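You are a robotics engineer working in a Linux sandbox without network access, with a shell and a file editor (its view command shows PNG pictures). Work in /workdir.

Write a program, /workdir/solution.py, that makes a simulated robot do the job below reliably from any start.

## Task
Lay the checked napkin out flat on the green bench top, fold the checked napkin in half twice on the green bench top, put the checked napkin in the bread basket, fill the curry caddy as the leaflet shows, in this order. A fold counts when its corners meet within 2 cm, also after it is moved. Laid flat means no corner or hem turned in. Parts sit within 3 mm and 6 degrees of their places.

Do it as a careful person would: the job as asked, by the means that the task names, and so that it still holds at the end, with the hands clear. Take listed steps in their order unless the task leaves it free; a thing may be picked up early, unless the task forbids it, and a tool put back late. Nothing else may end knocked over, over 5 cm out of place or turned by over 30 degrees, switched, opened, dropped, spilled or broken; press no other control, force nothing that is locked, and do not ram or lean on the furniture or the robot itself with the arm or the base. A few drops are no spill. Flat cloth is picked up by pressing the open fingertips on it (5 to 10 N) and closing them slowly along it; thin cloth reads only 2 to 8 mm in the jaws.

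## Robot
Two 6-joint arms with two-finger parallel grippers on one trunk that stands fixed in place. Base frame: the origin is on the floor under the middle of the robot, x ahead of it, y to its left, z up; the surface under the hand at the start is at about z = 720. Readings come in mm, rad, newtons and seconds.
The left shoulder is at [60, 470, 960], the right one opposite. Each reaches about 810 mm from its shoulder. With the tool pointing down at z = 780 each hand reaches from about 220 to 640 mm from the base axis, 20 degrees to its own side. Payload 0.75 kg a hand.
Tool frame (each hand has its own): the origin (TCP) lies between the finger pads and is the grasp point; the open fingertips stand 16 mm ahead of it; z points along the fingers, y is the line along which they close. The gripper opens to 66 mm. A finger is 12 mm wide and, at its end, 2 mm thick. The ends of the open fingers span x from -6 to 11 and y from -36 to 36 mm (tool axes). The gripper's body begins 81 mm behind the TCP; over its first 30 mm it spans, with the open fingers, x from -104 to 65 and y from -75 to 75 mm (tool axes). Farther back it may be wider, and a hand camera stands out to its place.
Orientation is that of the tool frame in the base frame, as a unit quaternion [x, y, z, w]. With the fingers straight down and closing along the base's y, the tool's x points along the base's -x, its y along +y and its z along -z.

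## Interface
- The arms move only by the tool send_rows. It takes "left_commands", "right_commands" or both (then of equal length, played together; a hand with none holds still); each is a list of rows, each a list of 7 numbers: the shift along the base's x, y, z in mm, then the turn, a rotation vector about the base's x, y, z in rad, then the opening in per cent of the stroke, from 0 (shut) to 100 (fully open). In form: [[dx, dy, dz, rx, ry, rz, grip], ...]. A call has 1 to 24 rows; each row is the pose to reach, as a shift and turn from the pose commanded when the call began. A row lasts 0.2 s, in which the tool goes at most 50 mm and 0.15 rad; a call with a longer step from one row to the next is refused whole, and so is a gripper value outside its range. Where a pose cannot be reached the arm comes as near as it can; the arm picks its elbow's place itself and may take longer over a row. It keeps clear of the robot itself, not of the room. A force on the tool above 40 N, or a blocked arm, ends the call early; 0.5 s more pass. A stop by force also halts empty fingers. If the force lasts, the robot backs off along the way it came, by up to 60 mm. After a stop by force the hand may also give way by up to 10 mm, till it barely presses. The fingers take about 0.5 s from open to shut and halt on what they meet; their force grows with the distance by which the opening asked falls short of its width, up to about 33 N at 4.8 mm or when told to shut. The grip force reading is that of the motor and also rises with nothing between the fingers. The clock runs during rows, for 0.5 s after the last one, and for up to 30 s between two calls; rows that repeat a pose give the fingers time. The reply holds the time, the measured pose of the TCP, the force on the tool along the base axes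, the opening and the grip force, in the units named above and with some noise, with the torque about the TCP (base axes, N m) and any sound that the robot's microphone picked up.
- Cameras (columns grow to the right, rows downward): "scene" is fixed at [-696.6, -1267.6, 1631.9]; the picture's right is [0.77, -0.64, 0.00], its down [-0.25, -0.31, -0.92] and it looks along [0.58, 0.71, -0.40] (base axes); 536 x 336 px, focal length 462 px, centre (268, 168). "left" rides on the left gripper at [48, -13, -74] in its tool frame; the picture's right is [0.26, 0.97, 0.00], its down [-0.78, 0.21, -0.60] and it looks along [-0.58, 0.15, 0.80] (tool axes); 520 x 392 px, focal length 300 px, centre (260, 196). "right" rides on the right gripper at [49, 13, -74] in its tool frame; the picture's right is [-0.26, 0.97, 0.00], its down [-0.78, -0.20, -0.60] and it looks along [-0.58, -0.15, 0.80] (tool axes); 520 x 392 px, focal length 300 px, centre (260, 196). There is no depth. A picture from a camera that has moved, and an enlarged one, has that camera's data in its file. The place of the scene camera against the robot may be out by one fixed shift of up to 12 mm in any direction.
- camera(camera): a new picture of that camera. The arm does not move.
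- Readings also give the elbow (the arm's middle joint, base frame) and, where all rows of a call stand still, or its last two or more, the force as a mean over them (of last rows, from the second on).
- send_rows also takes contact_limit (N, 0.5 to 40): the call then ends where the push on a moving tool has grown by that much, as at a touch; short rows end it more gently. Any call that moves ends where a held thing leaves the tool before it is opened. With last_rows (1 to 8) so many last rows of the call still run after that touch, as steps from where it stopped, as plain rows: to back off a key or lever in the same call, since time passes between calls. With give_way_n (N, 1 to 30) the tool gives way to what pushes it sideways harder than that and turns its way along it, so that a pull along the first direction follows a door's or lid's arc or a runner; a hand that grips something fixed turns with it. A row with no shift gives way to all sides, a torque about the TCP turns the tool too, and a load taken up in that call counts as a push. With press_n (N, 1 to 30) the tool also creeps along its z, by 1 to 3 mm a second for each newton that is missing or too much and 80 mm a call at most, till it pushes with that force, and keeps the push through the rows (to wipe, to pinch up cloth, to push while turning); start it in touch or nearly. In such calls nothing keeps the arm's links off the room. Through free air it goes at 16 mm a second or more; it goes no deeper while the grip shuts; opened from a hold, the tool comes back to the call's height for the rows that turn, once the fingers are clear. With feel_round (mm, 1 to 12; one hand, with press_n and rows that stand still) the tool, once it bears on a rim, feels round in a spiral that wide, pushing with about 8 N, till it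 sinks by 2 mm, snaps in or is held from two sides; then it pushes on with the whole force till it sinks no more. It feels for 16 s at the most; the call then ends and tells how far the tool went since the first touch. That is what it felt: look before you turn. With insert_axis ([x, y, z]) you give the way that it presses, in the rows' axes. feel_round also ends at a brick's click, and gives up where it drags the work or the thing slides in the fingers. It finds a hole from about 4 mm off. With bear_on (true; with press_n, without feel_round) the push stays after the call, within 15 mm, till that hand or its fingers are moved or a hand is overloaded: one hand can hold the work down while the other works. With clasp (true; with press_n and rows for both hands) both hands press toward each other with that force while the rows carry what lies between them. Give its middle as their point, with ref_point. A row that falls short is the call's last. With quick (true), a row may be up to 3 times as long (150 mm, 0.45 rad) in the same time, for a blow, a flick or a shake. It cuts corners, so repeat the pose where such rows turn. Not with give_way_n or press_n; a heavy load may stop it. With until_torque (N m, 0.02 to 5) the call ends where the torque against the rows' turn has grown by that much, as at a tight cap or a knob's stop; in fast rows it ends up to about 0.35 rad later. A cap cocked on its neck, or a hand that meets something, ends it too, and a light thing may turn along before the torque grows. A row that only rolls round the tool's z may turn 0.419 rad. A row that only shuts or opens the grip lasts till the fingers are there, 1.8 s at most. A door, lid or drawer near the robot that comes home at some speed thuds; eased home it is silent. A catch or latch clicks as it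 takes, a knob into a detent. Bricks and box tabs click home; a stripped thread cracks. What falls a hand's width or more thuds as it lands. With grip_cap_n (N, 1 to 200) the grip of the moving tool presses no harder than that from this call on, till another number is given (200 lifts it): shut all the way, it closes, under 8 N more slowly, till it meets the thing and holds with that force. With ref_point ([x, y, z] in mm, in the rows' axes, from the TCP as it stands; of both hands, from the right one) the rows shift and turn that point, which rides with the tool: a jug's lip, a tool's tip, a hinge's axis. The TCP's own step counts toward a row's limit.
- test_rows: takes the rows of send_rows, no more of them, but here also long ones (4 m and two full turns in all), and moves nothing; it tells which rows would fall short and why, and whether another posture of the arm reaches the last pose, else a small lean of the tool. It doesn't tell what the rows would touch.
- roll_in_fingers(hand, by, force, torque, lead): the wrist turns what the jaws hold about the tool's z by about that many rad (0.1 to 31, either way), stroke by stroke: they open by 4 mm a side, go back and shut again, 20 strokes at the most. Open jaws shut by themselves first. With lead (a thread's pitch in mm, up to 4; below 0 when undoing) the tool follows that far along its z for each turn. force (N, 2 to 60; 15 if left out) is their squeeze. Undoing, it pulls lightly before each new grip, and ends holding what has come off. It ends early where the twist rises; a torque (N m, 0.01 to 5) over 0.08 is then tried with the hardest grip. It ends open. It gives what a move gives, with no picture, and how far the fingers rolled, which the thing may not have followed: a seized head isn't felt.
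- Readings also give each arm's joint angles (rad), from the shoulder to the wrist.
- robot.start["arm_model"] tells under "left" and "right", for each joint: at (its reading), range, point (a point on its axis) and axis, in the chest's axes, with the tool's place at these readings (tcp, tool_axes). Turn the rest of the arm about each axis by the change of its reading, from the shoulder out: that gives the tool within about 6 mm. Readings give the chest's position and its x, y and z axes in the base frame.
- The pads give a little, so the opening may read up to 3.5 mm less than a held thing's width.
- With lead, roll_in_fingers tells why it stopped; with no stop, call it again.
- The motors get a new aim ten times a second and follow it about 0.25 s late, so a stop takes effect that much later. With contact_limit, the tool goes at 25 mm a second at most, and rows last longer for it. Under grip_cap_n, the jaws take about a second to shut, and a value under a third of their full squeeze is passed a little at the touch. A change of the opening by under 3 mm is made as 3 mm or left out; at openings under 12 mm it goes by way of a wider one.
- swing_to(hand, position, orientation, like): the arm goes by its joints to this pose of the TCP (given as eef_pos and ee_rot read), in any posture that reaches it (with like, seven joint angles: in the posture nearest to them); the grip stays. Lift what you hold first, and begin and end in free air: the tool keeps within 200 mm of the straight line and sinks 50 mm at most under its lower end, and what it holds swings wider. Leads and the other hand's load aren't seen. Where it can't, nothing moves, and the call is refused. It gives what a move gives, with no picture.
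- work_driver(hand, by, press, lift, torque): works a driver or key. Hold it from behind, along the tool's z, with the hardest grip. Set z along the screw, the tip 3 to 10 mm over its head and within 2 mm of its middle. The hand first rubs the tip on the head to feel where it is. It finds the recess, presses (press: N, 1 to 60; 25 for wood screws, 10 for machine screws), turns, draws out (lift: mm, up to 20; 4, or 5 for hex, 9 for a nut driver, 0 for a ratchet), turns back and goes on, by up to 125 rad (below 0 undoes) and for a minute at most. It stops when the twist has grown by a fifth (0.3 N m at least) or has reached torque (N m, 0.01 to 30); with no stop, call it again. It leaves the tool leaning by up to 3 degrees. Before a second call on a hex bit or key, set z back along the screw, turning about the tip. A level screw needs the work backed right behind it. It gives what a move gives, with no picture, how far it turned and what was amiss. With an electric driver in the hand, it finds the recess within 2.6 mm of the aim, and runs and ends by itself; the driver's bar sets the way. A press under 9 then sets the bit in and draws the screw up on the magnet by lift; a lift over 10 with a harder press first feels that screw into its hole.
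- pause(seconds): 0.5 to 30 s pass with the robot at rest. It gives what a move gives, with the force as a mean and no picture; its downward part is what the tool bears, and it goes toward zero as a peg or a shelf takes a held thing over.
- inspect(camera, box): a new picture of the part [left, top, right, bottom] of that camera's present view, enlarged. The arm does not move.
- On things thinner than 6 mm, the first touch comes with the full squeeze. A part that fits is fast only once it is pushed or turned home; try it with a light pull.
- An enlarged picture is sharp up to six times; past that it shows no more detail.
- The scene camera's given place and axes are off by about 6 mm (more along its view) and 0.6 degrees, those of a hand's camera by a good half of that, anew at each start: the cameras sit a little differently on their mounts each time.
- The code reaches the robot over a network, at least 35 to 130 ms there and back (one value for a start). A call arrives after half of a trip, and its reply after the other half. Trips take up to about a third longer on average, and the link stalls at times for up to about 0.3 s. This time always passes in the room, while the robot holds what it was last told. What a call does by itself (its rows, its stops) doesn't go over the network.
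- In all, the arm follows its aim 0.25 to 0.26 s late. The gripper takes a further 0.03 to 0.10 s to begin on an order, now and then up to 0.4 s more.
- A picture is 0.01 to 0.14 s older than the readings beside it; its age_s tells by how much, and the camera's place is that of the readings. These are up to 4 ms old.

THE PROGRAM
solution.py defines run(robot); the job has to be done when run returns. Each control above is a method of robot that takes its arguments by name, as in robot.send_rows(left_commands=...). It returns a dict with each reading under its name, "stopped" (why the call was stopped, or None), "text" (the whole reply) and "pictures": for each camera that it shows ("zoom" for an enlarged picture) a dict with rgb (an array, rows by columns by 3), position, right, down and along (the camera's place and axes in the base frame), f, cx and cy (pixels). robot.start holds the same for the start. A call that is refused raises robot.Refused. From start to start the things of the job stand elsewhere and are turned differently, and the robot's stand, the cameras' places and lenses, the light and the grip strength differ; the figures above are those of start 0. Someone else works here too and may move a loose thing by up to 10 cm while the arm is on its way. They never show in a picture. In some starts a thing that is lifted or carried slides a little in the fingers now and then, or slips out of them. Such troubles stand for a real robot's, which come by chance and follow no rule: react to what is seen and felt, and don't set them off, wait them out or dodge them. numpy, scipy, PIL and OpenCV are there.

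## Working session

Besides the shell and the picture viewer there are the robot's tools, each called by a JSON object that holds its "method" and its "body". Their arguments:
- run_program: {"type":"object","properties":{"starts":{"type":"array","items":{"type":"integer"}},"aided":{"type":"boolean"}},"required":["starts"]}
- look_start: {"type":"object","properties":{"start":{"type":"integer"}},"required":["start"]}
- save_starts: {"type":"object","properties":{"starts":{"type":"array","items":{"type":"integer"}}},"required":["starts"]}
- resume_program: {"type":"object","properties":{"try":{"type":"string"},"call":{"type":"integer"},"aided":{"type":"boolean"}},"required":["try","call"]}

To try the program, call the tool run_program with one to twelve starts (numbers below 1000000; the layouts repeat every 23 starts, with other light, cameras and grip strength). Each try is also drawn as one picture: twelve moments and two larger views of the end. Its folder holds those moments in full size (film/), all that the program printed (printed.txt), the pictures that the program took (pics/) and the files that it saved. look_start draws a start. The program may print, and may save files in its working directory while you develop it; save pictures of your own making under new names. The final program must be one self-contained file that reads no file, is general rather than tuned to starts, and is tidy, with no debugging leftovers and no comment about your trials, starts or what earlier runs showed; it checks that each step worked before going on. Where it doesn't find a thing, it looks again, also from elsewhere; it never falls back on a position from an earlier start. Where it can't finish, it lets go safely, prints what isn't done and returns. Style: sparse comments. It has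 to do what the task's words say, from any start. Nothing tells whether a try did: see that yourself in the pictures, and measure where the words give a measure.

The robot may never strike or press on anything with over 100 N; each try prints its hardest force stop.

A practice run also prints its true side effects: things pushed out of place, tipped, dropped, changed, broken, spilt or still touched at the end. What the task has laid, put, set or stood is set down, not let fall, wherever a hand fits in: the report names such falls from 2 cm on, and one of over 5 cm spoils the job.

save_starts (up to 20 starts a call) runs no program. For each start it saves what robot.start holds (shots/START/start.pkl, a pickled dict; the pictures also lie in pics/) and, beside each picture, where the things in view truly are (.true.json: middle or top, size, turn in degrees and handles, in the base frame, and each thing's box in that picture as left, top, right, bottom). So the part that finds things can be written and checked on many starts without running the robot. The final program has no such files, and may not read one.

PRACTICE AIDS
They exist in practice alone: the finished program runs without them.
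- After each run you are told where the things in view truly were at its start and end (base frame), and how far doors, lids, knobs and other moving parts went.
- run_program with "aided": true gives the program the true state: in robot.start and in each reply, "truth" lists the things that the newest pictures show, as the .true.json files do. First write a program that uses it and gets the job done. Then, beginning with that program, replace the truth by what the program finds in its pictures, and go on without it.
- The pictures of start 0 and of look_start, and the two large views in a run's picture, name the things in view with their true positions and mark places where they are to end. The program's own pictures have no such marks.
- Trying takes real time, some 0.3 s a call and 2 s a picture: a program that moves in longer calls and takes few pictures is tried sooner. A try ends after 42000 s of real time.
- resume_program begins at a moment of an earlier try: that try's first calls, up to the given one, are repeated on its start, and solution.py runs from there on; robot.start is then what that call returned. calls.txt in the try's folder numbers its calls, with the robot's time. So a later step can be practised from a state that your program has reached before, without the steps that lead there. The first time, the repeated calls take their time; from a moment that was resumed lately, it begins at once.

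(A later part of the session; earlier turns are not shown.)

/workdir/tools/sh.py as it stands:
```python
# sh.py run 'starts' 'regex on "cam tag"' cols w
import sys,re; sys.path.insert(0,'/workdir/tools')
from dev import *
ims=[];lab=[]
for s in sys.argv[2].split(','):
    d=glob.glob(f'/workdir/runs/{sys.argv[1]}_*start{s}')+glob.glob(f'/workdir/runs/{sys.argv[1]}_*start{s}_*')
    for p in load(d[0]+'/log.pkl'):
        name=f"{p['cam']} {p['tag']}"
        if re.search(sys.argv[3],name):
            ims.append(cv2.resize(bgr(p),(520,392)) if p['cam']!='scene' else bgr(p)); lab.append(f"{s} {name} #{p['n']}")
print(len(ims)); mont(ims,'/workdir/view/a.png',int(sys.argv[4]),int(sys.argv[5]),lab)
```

View /workdir/view/a.png

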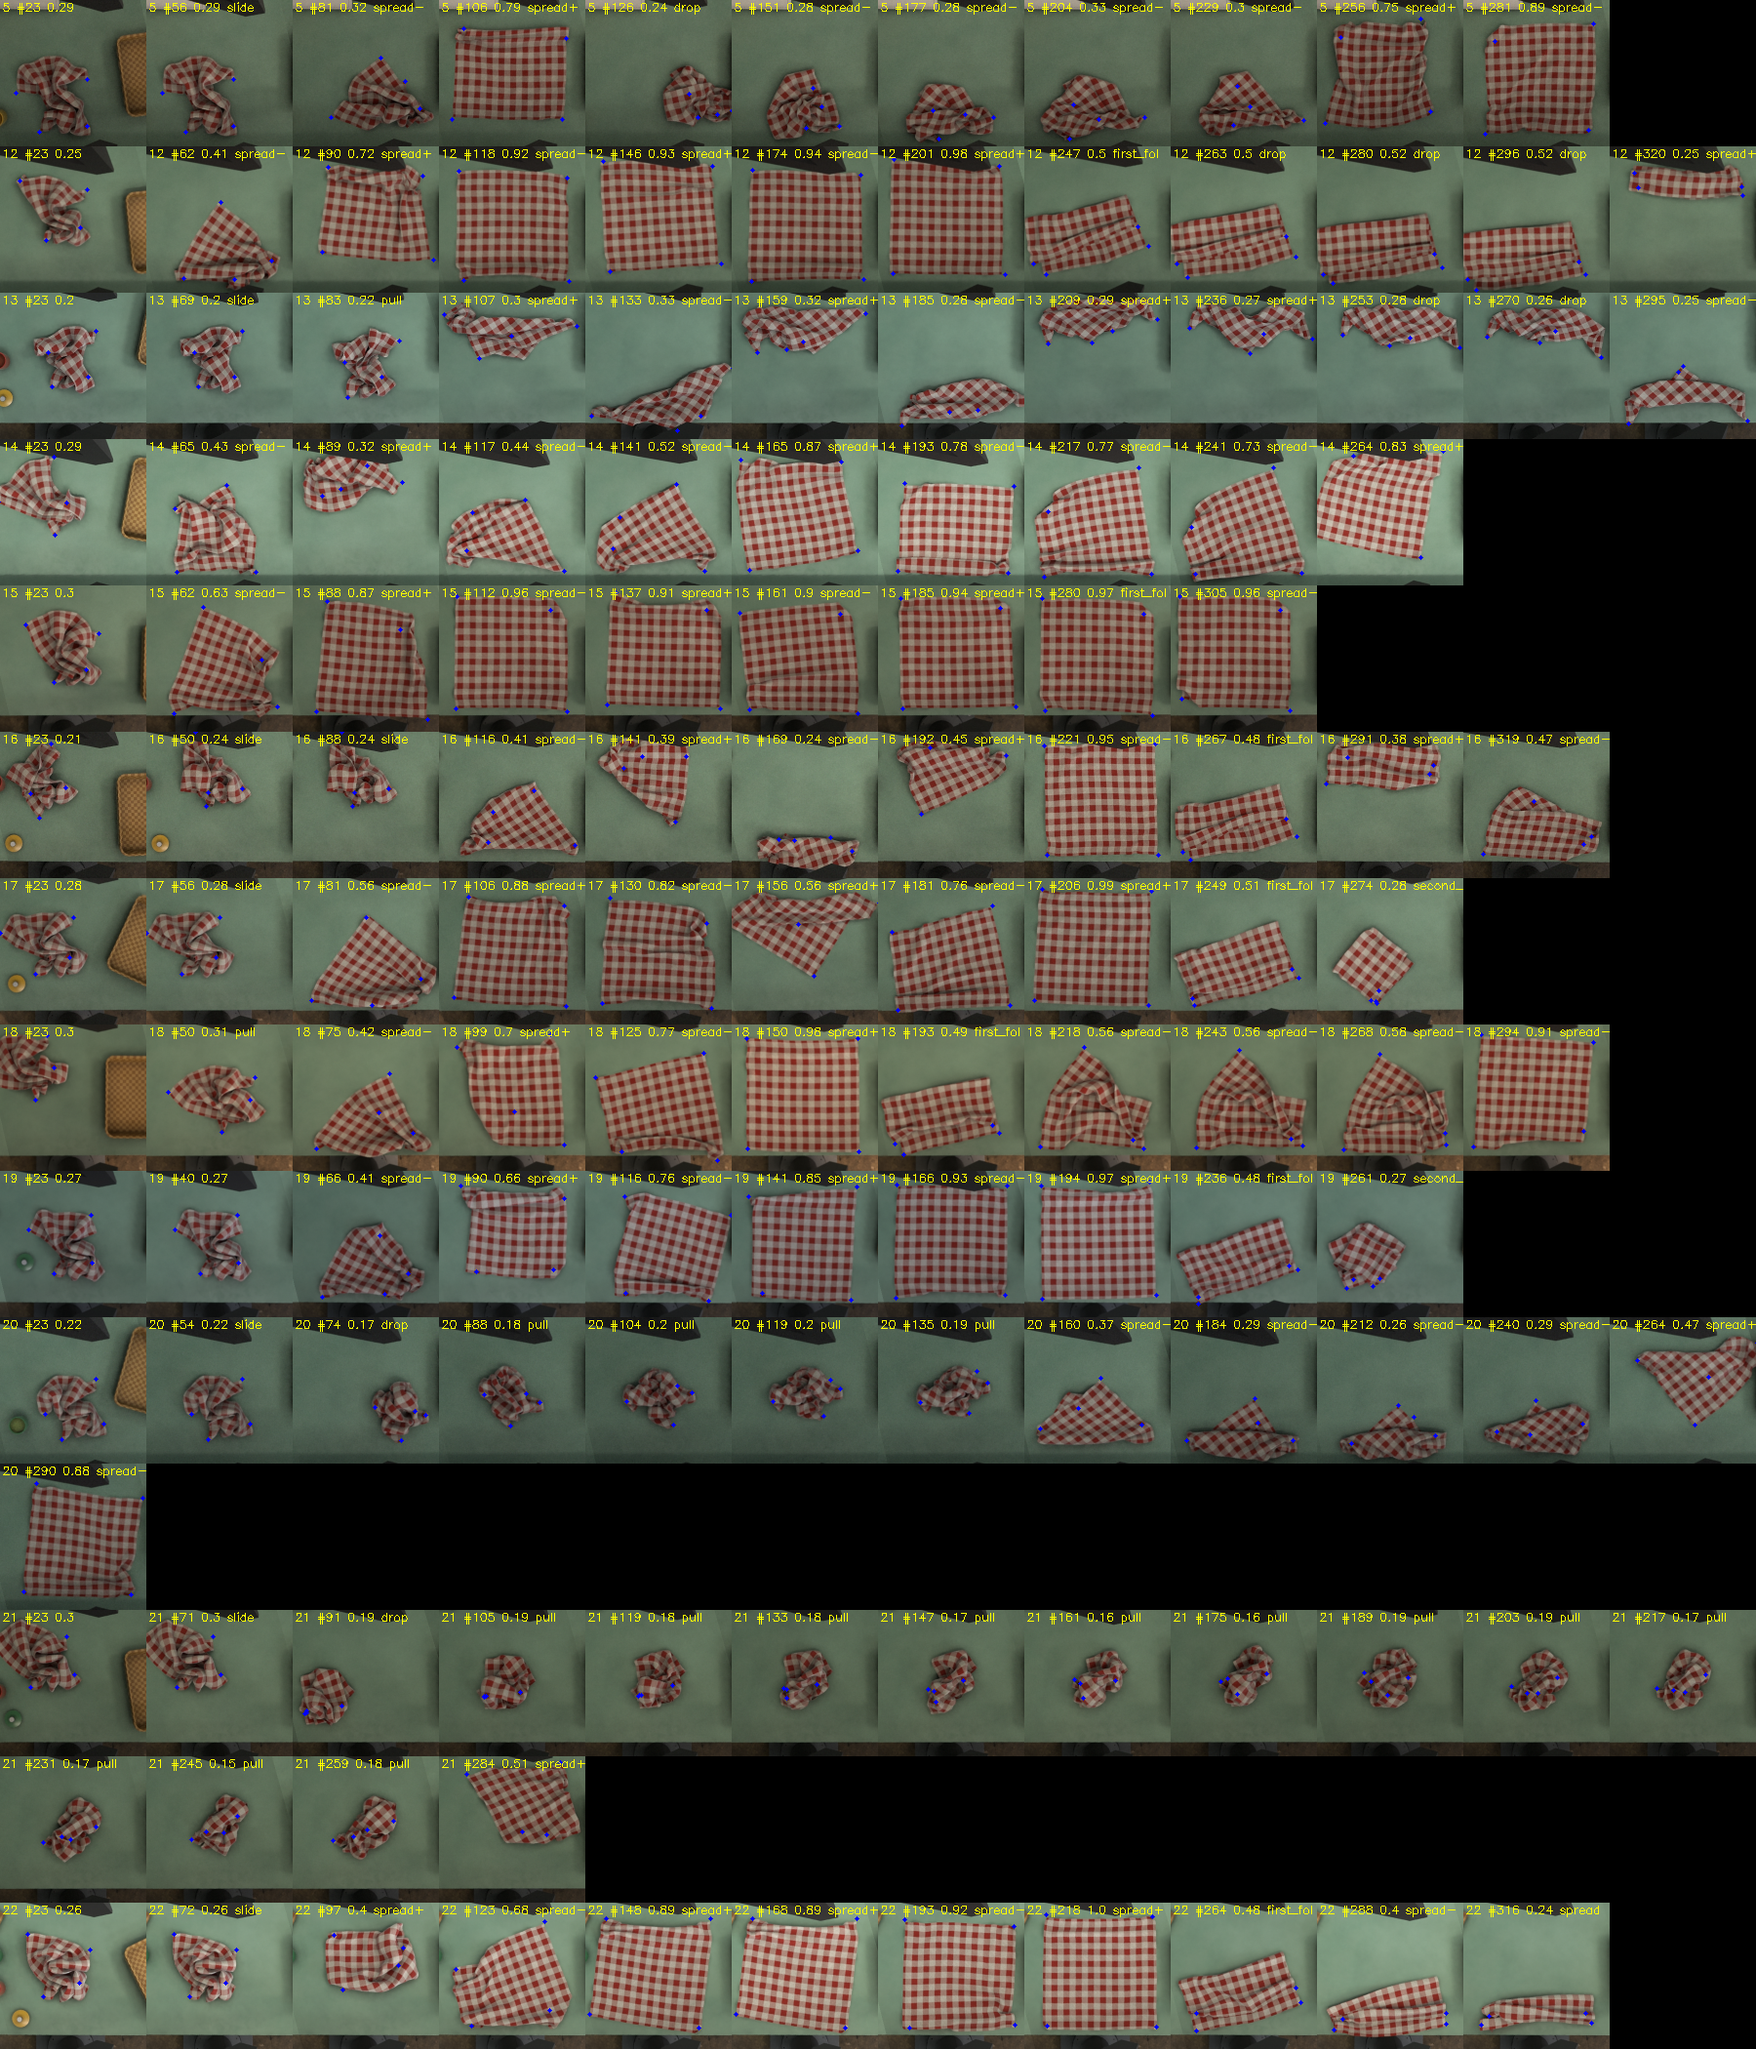

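```bash
cd /workdir && for s in 12 16 17 18 19 22; do echo "== $s"; awk '/BASE1/{f=1} f' runs/034_start$s/log.txt | grep -vE "weave_shift|spots|STATE" | awk '{print} /first_fold #/{exit}' | cut -c1-215 | tail -22; done
```

```text
== 12
NAP up #216 [[273, -136, 22], [541, -128, 11], [550, 196, 1], [268, 181, 26]] 0.81 top 57.0 sides [268, 324, 283, 317] diag 432 412
   ! call 219 t=323.4 lay_lower_half.stretch ["stopped in row 5 (left hand): the force on the tool changed by as much as was asked; the commanded pose now lies on the row's line, as far along as the tool got"]
     gap 279
NAP hang #220 [[414, -142, 316], [410, -133, 77], [418, 188, 69], [387, 173, 323]] 0.08 top 354.0 sides [239, 321, 256, 316] diag 412 393
    flung l [435.5 161.9  74.3] F[ 1.8 -2.8  1.2] o2.0 r [ 432.8 -118.8   70.8] F[0.2 2.2 1.6] o10.8
NAP flung #224 [[440, -141, 46], [216, -134, 1], [227, 197, 2], [417, 171, 49]] 0.67 top 87.0 sides [228, 331, 197, 312] diag 401 368
   near_corners #230-230 t=333 ([278.  20.] 0.00 ({left:_ right:_} {left:_ right:_})) -> (([289. 205.] 11.45) ([ 277. -135.] 8.66))
    nc l [459.5 157.8 111.8] F[-0.6 -0.1 -0.1] o2.0 r [ 458.6 -118.8  112.1] F[-6.9 -4.3 -0.6] o11.1
NAP nc #230 [[461, -141, 88], [277, -130, 1], [298, 200, 2], [443, 178, 99]] 0.55 top 127.0 sides [203, 330, 175, 319] diag 387 363
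  lay_lower_half #216-230 t=333 (_) -> ([283.  35.] -0.04)
   near_corners #233-233 t=336 ([283.  35.] -0.04 ({left:_ right:_})) -> (([271.3 212.3] 9.32) ([ 256.2 -130.3] 12.88))
    nc l [339.8 172.4  10.1] F[ 4.3 -4.3 -1.1] o2.0 r [ 328.7 -106.6   10.4] F[ 4.4  5.3 -2.4] o10.9
NAP nc #233 [[310, -126, 2], [264, -126, 1], [271, 203, 1], [314, 180, 15]] 0.52 top 26.0 sides [46, 329, 50, 306] diag 331 310
  lay_upper_half #230-233 t=336 (_ [283.  35.] -0.04) -> ([263.5  35.4] -0.05)
NAP toppled #236 [[315, -126, 2], [268, -129, 1], [273, 203, 1], [311, 193, 9]] 0.52 top 33.0 sides [47, 332, 40, 319] diag 331 324
NAP preslide #240 [[315, -126, 2], [268, -129, 1], [273, 202, 1], [311, 193, 10]] 0.52 top 32.0 sides [47, 331, 40, 319] diag 330 324
    touch l [415.9 108.3   4. ] F[ 1.7 -1.5  8.7] o0.0 r [319.   39.4   6.6] F[1.1 2.3 7.7] o0.0
     leans {left:0.30 right:0.30}
    slid l [416.7 167.6  85.9] F[-0.2  0.  -2.4] o0.0 r [319.1  14.4  82.6] F[-0.3  0.1 -2.1] o0.0
NAP slid #244 [[389, -98, 2], [330, -131, 1], [249, 170, 2], [280, 208, 10]] 0.5 top 20.0 sides [67, 311, 49, 324] diag 302 342
  smooth #236-244 t=352 ([263.5  35.4] -0.05 42.00) -> None
 first_fold #204-244 t=352 (Cloth(1.00)) -> None
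== 16
NAP up #236 [[275, 168, 44], [290, -160, 22], [556, -150, 1], [550, 175, 1]] 0.8 top 57.0 sides [329, 267, 325, 278] diag 426 424
   ! call 239 t=336.5 lay_lower_half.stretch ["stopped in row 3 (right hand): the force on the tool changed by as much as was asked; the commanded pose now lies on the row's line, as far along as the tool got"]
     gap 271
NAP hang #240 [[400, 185, 339], [406, -144, 317], [412, -138, 66], [432, 180, 67]] 0.08 top 352.0 sides [329, 251, 318, 273] diag 423 410
    flung l [436.6 154.5  70.6] F[ 0.5 -1.   1.3] o1.8 r [ 432.2 -118.1   71.1] F[1.7 1.3 1.4] o1.8
NAP flung #244 [[416, 180, 66], [425, -141, 46], [220, -130, -46], [228, 198, -26]] 0.63 top 85.0 sides [321, 224, 328, 210] diag 383 398
   near_corners #250-250 t=346 ([280.  20.] 0.00 ({left:_ right:_} {left:_ right:_})) -> (([293. 199.] 7.68) ([ 279. -135.] 7.14))
    nc l [460.5 156.  111.6] F[-5.1  3.6 -0.2] o1.8 r [ 459.4 -114.6  110.8] F[-6.4 -3.5 -0.4] o1.8
NAP nc #250 [[456, 185, 118], [452, -142, 93], [280, -133, 1], [295, 200, 1]] 0.55 top 127.0 sides [327, 195, 333, 199] diag 381 387
  lay_lower_half #236-250 t=346 (_) -> ([286.  32.] -0.04)
   near_corners #253-253 t=350 ([286.  32.] -0.04 ({left:_ right:_})) -> (([279.7 201.4] 6.94) ([ 259.7 -135.8] 12.92))
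    nc l [344.6 166.8  12.1] F[ 5.3 -4.3 -2.8] o1.8 r [ 332.1 -107.3   10.9] F[ 5.2  5.2 -2.3] o1.8
NAP nc #253 [[330, 195, 17], [307, -130, 2], [264, -132, 1], [277, 199, 1]] 0.5 top 26.0 sides [326, 43, 331, 55] diag 333 330
  lay_upper_half #250-253 t=350 (_ [286.  32.] -0.04) -> ([269.7  32.6] -0.06)
NAP toppled #256 [[312, 187, 11], [320, -137, 2], [265, -134, 1], [278, 199, 1]] 0.5 top 17.0 sides [324, 55, 333, 37] diag 324 338
NAP preslide #260 [[313, 187, 11], [320, -137, 2], [265, -134, 1], [278, 199, 1]] 0.5 top 17.0 sides [324, 55, 333, 38] diag 324 338
    touch l [425.8 106.4   5.6] F[0.1 0.1 7.4] o0.0 r [323.5  34.3   6.5] F[0.2 0.2 8.3] o0.0
     leans {left:0.30 right:0.30}
    slid l [413.3 164.6  89.1] F[-0.9 -0.4 -3. ] o0.0 r [322.5  14.4  86.3] F[-0.1 -0.6 -3.1] o0.0
NAP slid #264 [[271, 198, 5], [368, -106, 5], [316, -135, 1], [247, 176, 1]] 0.48 top 20.0 sides [319, 59, 318, 32] diag 336 306
  smooth #256-264 t=365 ([269.7  32.6] -0.06 42.00) -> None
 first_fold #224-264 t=365 (Cloth(0.99)) -> None
== 17
NAP up #218 [[564, -140, 1], [570, 183, 10], [285, 196, 42], [271, -124, 23]] 0.84 top 55.0 sides [323, 287, 320, 294] diag 438 428
   ! call 221 t=343.1 lay_lower_half.stretch ["stopped in row 5 (left hand): the force on the tool changed by as much as was asked; the commanded pose now lies on the row's line, as far along as the tool got"]
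     gap 277
NAP hang #222 [[416, -138, 45], [426, 178, 58], [401, 186, 339], [396, -139, 321]] 0.07 top 352.0 sides [316, 282, 325, 276] diag 437 412
    flung l [431.8 161.5  69.3] F[-0.2 -2.3  0.1] o2.0 r [ 429.9 -119.7   74. ] F[0.7 2.5 0.6] o2.0
NAP flung #226 [[222, -141, -47], [228, 182, -40], [424, 184, 68], [423, -142, 49]] 0.66 top 84.0 sides [323, 223, 326, 222] diag 399 388
   near_corners #232-232 t=353 ([278.  20.] 0.00 ({left:_ right:_} {left:_ right:_})) -> (([271. 191.] 11.36) ([ 273. -147.] 5.75))
    nc l [457.1 158.8 101.4] F[ 1.1 -2.7 -1.6] o2.0 r [ 458.3 -118.   110.3] F[-8.  -2.7  0.5] o2.0
NAP nc #232 [[275, -146, 1], [282, 184, 1], [461, 184, 112], [448, -145, 95]] 0.58 top 120.0 sides [330, 210, 329, 196] diag 394 380
  lay_lower_half #218-232 t=353 (_) -> ([272.  22.] 0.01)
   near_corners #235-235 t=357 ([272.  22.] 0.01 ({left:_ right:_})) -> (([252.7 196.5] 13.59) ([ 267.4 -147.3] 7.02))
    nc l [323.4 161.1  13.2] F[ 3.6 -4.4 -1.5] o2.0 r [ 324.4 -119.3   10.6] F[ 3.5  4.  -2.2] o2.0
NAP nc #235 [[273, -148, 1], [259, 182, 1], [316, 184, 24], [304, -140, 2]] 0.51 top 28.0 sides [330, 61, 324, 32] diag 335 325
  lay_upper_half #232-235 t=357 (_ [272.  22.] 0.01) -> ([260.1  20.5] 0.05)
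NAP toppled #238 [[273, -148, 1], [259, 182, 1], [293, 180, 7], [284, -131, 2]] 0.51 top 26.0 sides [330, 34, 311, 20] diag 328 313
NAP preslide #242 [[273, -148, 1], [259, 182, 1], [293, 180, 7], [284, -131, 2]] 0.51 top 26.0 sides [330, 34, 311, 20] diag 328 313
    touch l [407.1 111.2  -1.4] F[-0.3  0.7  9.7] o0.0 r [312.7  25.9   5.8] F[ 0.  -0.5  8.4] o0.0
     leans {left:0.30 right:0.30}
    slid l [416.1 162.4  83.9] F[-0.5  0.1 -2.7] o0.0 r [324.1  15.2  86.4] F[-0.8 -0.2 -2. ] o0.0
NAP slid #246 [[332, -141, 1], [251, 165, 1], [271, 170, 9], [357, -123, 2]] 0.51 top 21.0 sides [316, 22, 305, 30] diag 317 306
  smooth #238-246 t=372 ([260.1  20.5] 0.05 42.00) -> None
 first_fold #206-246 t=372 (Cloth(1.02)) -> None
== 18
NAP up #162 [[563, 188, 1], [277, 190, 25], [279, -136, 49], [560, -136, 7]] 0.86 top 55.0 sides [287, 326, 284, 324] diag 433 432
   ! call 165 t=249.2 lay_lower_half.stretch ["stopped in row 6 (left hand): the force on the tool changed by as much as was asked; the commanded pose now lies on the row's line, as far along as the tool got"]
     gap 277
NAP hang #166 [[403, 190, 54], [395, 185, 320], [392, -147, 323], [410, -134, 48]] 0.07 top 352.0 sides [266, 332, 275, 324] diag 431 419
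    flung l [435.1 160.4  62.1] F[0.5 0.1 0.6] o2.0 r [ 436.4 -121.7   69.4] F[0.7 1.1 1.9] o2.0
NAP flung #170 [[221, 198, -25], [434, 186, 42], [421, -143, 51], [226, -126, -48]] 0.66 top 83.0 sides [223, 329, 219, 324] diag 402 385
   near_corners #176-176 t=259 ([278.  20.] 0.00 ({left:_ right:_} {left:_ right:_})) -> (([277. 199.] 5.92) ([ 273. -137.] 8.66))
    nc l [458.3 159.4 108. ] F[-6.   3.9  0.8] o1.8 r [ 456.7 -117.   110.2] F[-7.3 -4.5  0.1] o2.0
NAP nc #176 [[286, 195, 10], [453, 190, 99], [448, -147, 98], [272, -130, 1]] 0.56 top 126.0 sides [189, 337, 201, 325] diag 388 380
  lay_lower_half #162-176 t=259 (_) -> ([275.  31.] -0.01)
   near_corners #179-179 t=263 ([275.  31.] -0.01 ({left:_ right:_})) -> (([261.1 202.1] 9.52) ([ 264.2 -138.1] 9.97))
    nc l [327.4 168.5   6.6] F[ 4.8 -2.9 -2.2] o1.8 r [ 324.8 -110.6    8.2] F[ 3.8  2.  -1.8] o2.0
NAP nc #179 [[271, 195, 10], [307, 194, 2], [301, -131, 11], [264, -129, 1]] 0.52 top 29.0 sides [36, 325, 38, 324] diag 327 325
  lay_upper_half #176-179 t=263 (_ [275.  31.] -0.01) -> ([262.7  29.7] 0.01)
NAP toppled #182 [[272, 195, 10], [301, 190, 2], [293, -125, 3], [267, -131, 1]] 0.52 top 29.0 sides [30, 315, 26, 326] diag 320 322
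NAP preslide #186 [[272, 195, 10], [301, 190, 2], [293, -125, 3], [267, -131, 1]] 0.52 top 29.0 sides [30, 315, 26, 326] diag 320 322
    touch l [413.4 114.8   0.3] F[-2.6  1.5  9.6] o0.0 r [315.6  34.2   3.6] F[ 0.7 -1.9  7.8] o0.0
     leans {left:0.30 right:0.30}
    slid l [415.1 163.8  83.3] F[ 0.8  0.9 -1.6] o0.0 r [325.2  16.   82.7] F[-0.4  0.5 -2.1] o0.0
NAP slid #190 [[243, 158, 10], [275, 184, 1], [327, -103, 5], [306, -122, 1]] 0.49 top 34.0 sides [42, 291, 28, 287] diag 274 307
  smooth #182-190 t=278 ([262.7  29.7] 0.01 42.00) -> None
 first_fold #150-190 t=278 (Cloth(1.01)) -> None
== 19
    up l [285.  151.1  39.7] F[-0.7 -1.9 -3.2] o2.6 r [ 286.1 -118.7   36.4] F[-0.1  1.3 -2.5] o1.8
NAP up #206 [[545, 183, 1], [273, 163, 11], [267, -143, 12], [551, -143, 5]] 0.82 top 55.0 sides [272, 306, 284, 326] diag 428 413
     gap 264
NAP hang #209 [[436, 192, 71], [414, 170, 304], [394, -136, 309], [424, -135, 63]] 0.12 top 349.0 sides [235, 306, 247, 327] diag 407 388
    flung l [436.2 151.8  70.8] F[ 1.8 -1.4  0.7] o2.6 r [ 434.4 -117.    69.9] F[1.1 1.8 1.4] o1.8
NAP flung #213 [[225, 183, -9], [437, 162, 38], [425, -139, 35], [226, -146, -9]] 0.68 top 86.0 sides [218, 301, 203, 329] diag 381 376
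   near_corners #219-219 t=339 ([278.  20.] 0.00 ({left:_ right:_} {left:_ right:_})) -> (([287. 185.] 7.68) ([ 289. -147.] 11.45))
    nc l [458.8 153.8 109.4] F[-6.6  3.2  0. ] o2.6 r [ 458.9 -111.3  107.1] F[-7.3 -4.   0.4] o1.8
NAP nc #219 [[293, 185, 1], [454, 172, 80], [448, -141, 79], [300, -145, 1]] 0.54 top 125.0 sides [179, 313, 167, 330] diag 369 361
  lay_lower_half #206-219 t=339 (_) -> ([288.  19.] 0.01)
   near_corners #222-222 t=343 ([288.  19.] 0.01 ({left:_ right:_})) -> (([276.6 186.6] 7.15) ([ 277.4 -149.5] 14.26))
    nc l [343.3 153.3  10.8] F[ 4.8 -5.  -0.6] o2.6 r [ 341.  -115.6    7.3] F[ 5.4  5.  -2.5] o1.8
NAP nc #222 [[281, 184, 1], [316, 164, 1], [313, -122, 2], [285, -140, 1]] 0.47 top 28.0 sides [40, 286, 33, 324] diag 307 305
  lay_upper_half #219-222 t=343 (_ [288.  19.] 0.01) -> ([277.   18.5] 0.00)
NAP toppled #225 [[281, 183, 1], [305, 167, 2], [305, -117, 2], [288, -144, 1]] 0.48 top 29.0 sides [28, 284, 31, 327] diag 300 311
NAP preslide #229 [[281, 183, 1], [304, 167, 2], [305, -117, 2], [288, -144, 1]] 0.49 top 32.0 sides [28, 284, 31, 327] diag 300 311
    touch l [428.1 100.2   2.7] F[ 2.6 -2.   7.5] o0.0 r [329.   23.9   2.4] F[-0.8 -2.4  7.7] o0.0
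     leans {left:0.30 right:0.30}
    slid l [413.8 166.8  87.3] F[-0.1  1.6 -3.3] o0.0 r [322.8  17.7  80.8] F[ 0.9 -0.6 -1.9] o0.0
NAP slid #233 [[235, 153, 1], [255, 153, 2], [345, -113, 2], [333, -138, 1]] 0.48 top 22.0 sides [20, 280, 27, 307] diag 287 301
  smooth #225-233 t=358 ([277.   18.5] 0.00 42.00) -> None
 first_fold #194-233 t=358 (Cloth(0.99)) -> None
== 22
NAP up #233 [[556, 173, 1], [271, 155, 32], [280, -148, 20], [548, -142, 11]] 0.82 top 62.0 sides [287, 303, 268, 315] diag 423 406
   ! call 236 t=337.6 lay_lower_half.stretch ["stopped in row 2 (right hand): the force on the tool changed by as much as was asked; the commanded pose now lies on the row's line, as far along as the tool got"]
     gap 272
NAP hang #237 [[426, 176, 67], [399, 158, 323], [412, -143, 313], [438, -134, 73]] 0.1 top 351.0 sides [258, 301, 241, 310] diag 403 386
    flung l [435.  154.3  71.5] F[0.  0.1 0.5] o2.3 r [ 431.3 -119.2   66.4] F[1.4 0.9 1.5] o9.9
NAP flung #241 [[233, 189, -29], [423, 164, 54], [421, -143, 47], [231, -126, -35]] 0.66 top 86.0 sides [208, 307, 207, 315] diag 389 359
   near_corners #247-247 t=347 ([278.  15.] 0.00 ({left:_ right:_} {left:_ right:_})) -> (([281. 183.] 9.95) ([ 277. -151.] 9.95))
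    nc l [458.2 150.4 109. ] F[-5.7  3.3 -0.5] o2.3 r [ 457.4 -120.6  107.4] F[-8.3 -4.9  0.2] o10.1
NAP nc #247 [[288, 179, 1], [450, 170, 93], [455, -144, 89], [287, -146, 1]] 0.56 top 128.0 sides [186, 314, 189, 325] diag 374 367
  lay_lower_half #233-247 t=347 (_) -> ([279.  16.] -0.01)
   near_corners #250-250 t=351 ([279.  16.] -0.01 ({left:_ right:_})) -> (([267.6 187.4] 8.44) ([ 264.2 -150.2] 9.94))
    nc l [333.5 155.4   9.1] F[ 3.7 -4.5 -2.1] o2.3 r [ 331.2 -121.     8.1] F[ 4.9  4.4 -2.4] o10.1
NAP nc #250 [[274, 182, 1], [330, 166, 1], [312, -141, 3], [274, -143, 1]] 0.5 top 25.0 sides [58, 307, 38, 325] diag 325 314
  lay_upper_half #247-250 t=351 (_ [279.  16.] -0.01) -> ([265.9  18. ] -0.01)
NAP toppled #253 [[274, 180, 1], [329, 165, 1], [312, -142, 5], [276, -145, 1]] 0.5 top 28.0 sides [57, 307, 36, 325] diag 324 314
NAP preslide #257 [[274, 180, 1], [329, 165, 1], [312, -142, 5], [276, -145, 1]] 0.5 top 29.0 sides [57, 307, 36, 325] diag 324 314
    touch l [416.1  99.5   1.6] F[-2.4  1.1  8.3] o0.0 r [321.8  23.2   4.3] F[0.1 0.8 8.6] o0.0
     leans {left:0.30 right:0.30}
    slid l [416.2 164.2  85.3] F[-0.8  1.1 -2.3] o0.0 r [320.7  13.   83.9] F[-1.1  0.3 -2.4] o0.0
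NAP slid #261 [[247, 159, 1], [300, 158, 1], [374, -132, 6], [331, -147, 1]] 0.48 top 24.0 sides [53, 299, 45, 317] diag 317 306
  smooth #253-261 t=366 ([265.9  18. ] -0.01 42.00) -> None
 first_fold #221-261 t=366 (Cloth(1.01)) -> None
```

```bash
cd /workdir && python3 tools/sh.py 034 '12,16,17,18,19,22' 'scene (toppled|preslide|slid)' 3 520
```

```text
20
```

View /workdir/view/a.png

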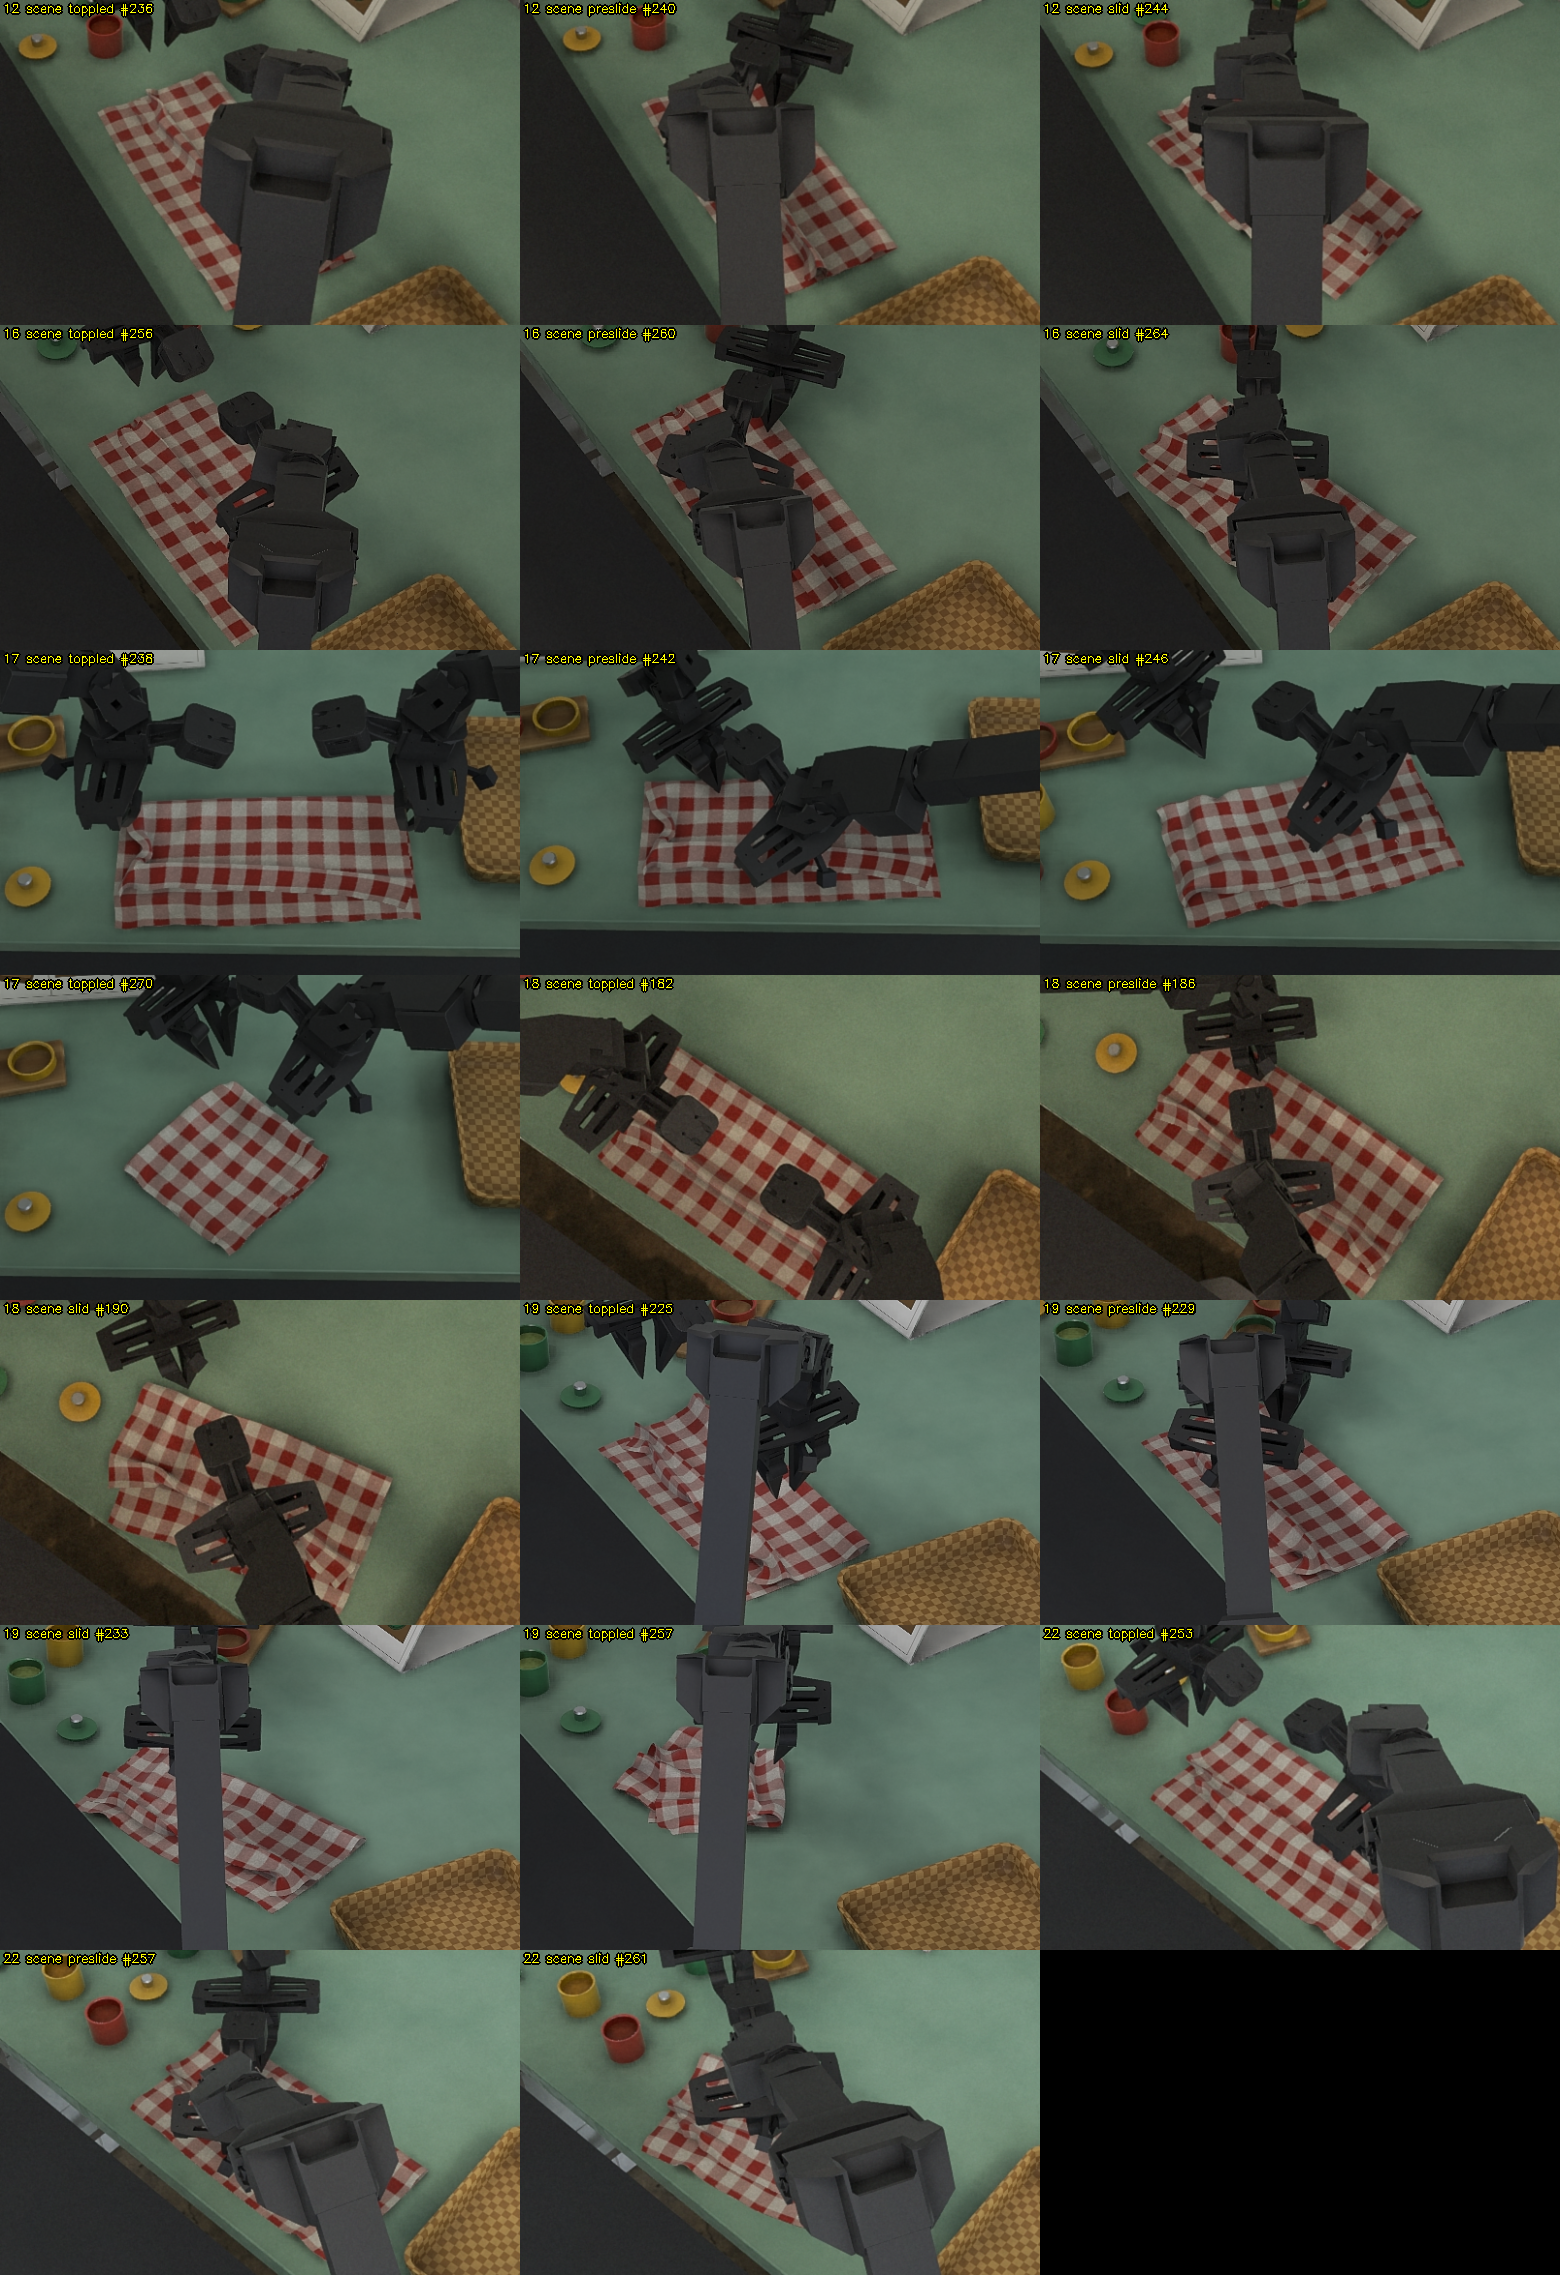

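```bash
cd /workdir; ls runs | tr '\n' ' '; ls exp tools
```

```text
003_start2 004_start2 004_start3 004_start4 005_start1 005_start5 006_start0 006_start1 006_start10 006_start11 006_start2 006_start3 006_start4 006_start5 006_start6 006_start7 006_start8 006_start9 007_start10 007_start11 007_start2 007_start3 007_start5 007_start8 008_start10 008_start11 008_start2 008_start3 008_start5 008_start8 009_start0 009_start11 009_start2 009_start3 009_start5 009_start8 009_start9 010_start8 011_start8 012_start8 013_start8 014_start8 015_start8 016_start0 017_start0 017_start1 017_start10 017_start2 017_start4 017_start7 018_start1 018_start10 018_start2 018_start4 018_start7 018_start9 019_start0 019_start1 019_start10 019_start11 019_start2 019_start3 019_start4 019_start5 019_start6 019_start7 019_start8 019_start9 020_start12 020_start13 020_start14 020_start15 020_start16 020_start17 020_start18 020_start19 020_start20 020_start21 020_start22 020_start3 021_start8 022_start8 023_start8 024_start8 025_start8 026_start8 027_start8 028_start8 029_start11 029_start12 029_start13 029_start14 029_start15 029_start16 029_start17 029_start18 029_start19 029_start20 029_start21 029_start22 030_start8 031_start0 031_start1 031_start10 031_start13 031_start2 031_start3 031_start4 031_start5 031_start6 031_start7 031_start8 031_start9 032_start8 033_start8 034_start12 034_start13 034_start14 034_start15 034_start16 034_start17 034_start18 034_start19 034_start20 034_start21 034_start22 034_start5 exp:
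common.py
counter
e1.py
e2.py
e3.py
e4.py
e5.py
e6.py
e7.py
e8.py
e9.py
lib5.py
m1.py
t1.py
t10.py
t11.py
t2.py
t3.py
t4.py
t5.py
t6.py
t7.py
t8.py
t9.py
trace.py

tools:
caddy.py
chain.py
dev.py
evcal.py
layouts.py
lk.py
mock.py
mont.py
optfling.py
optfling2.py
ov.py
rect.py
rel.py
seq.py
sh.py
sub.py
weave.py
```

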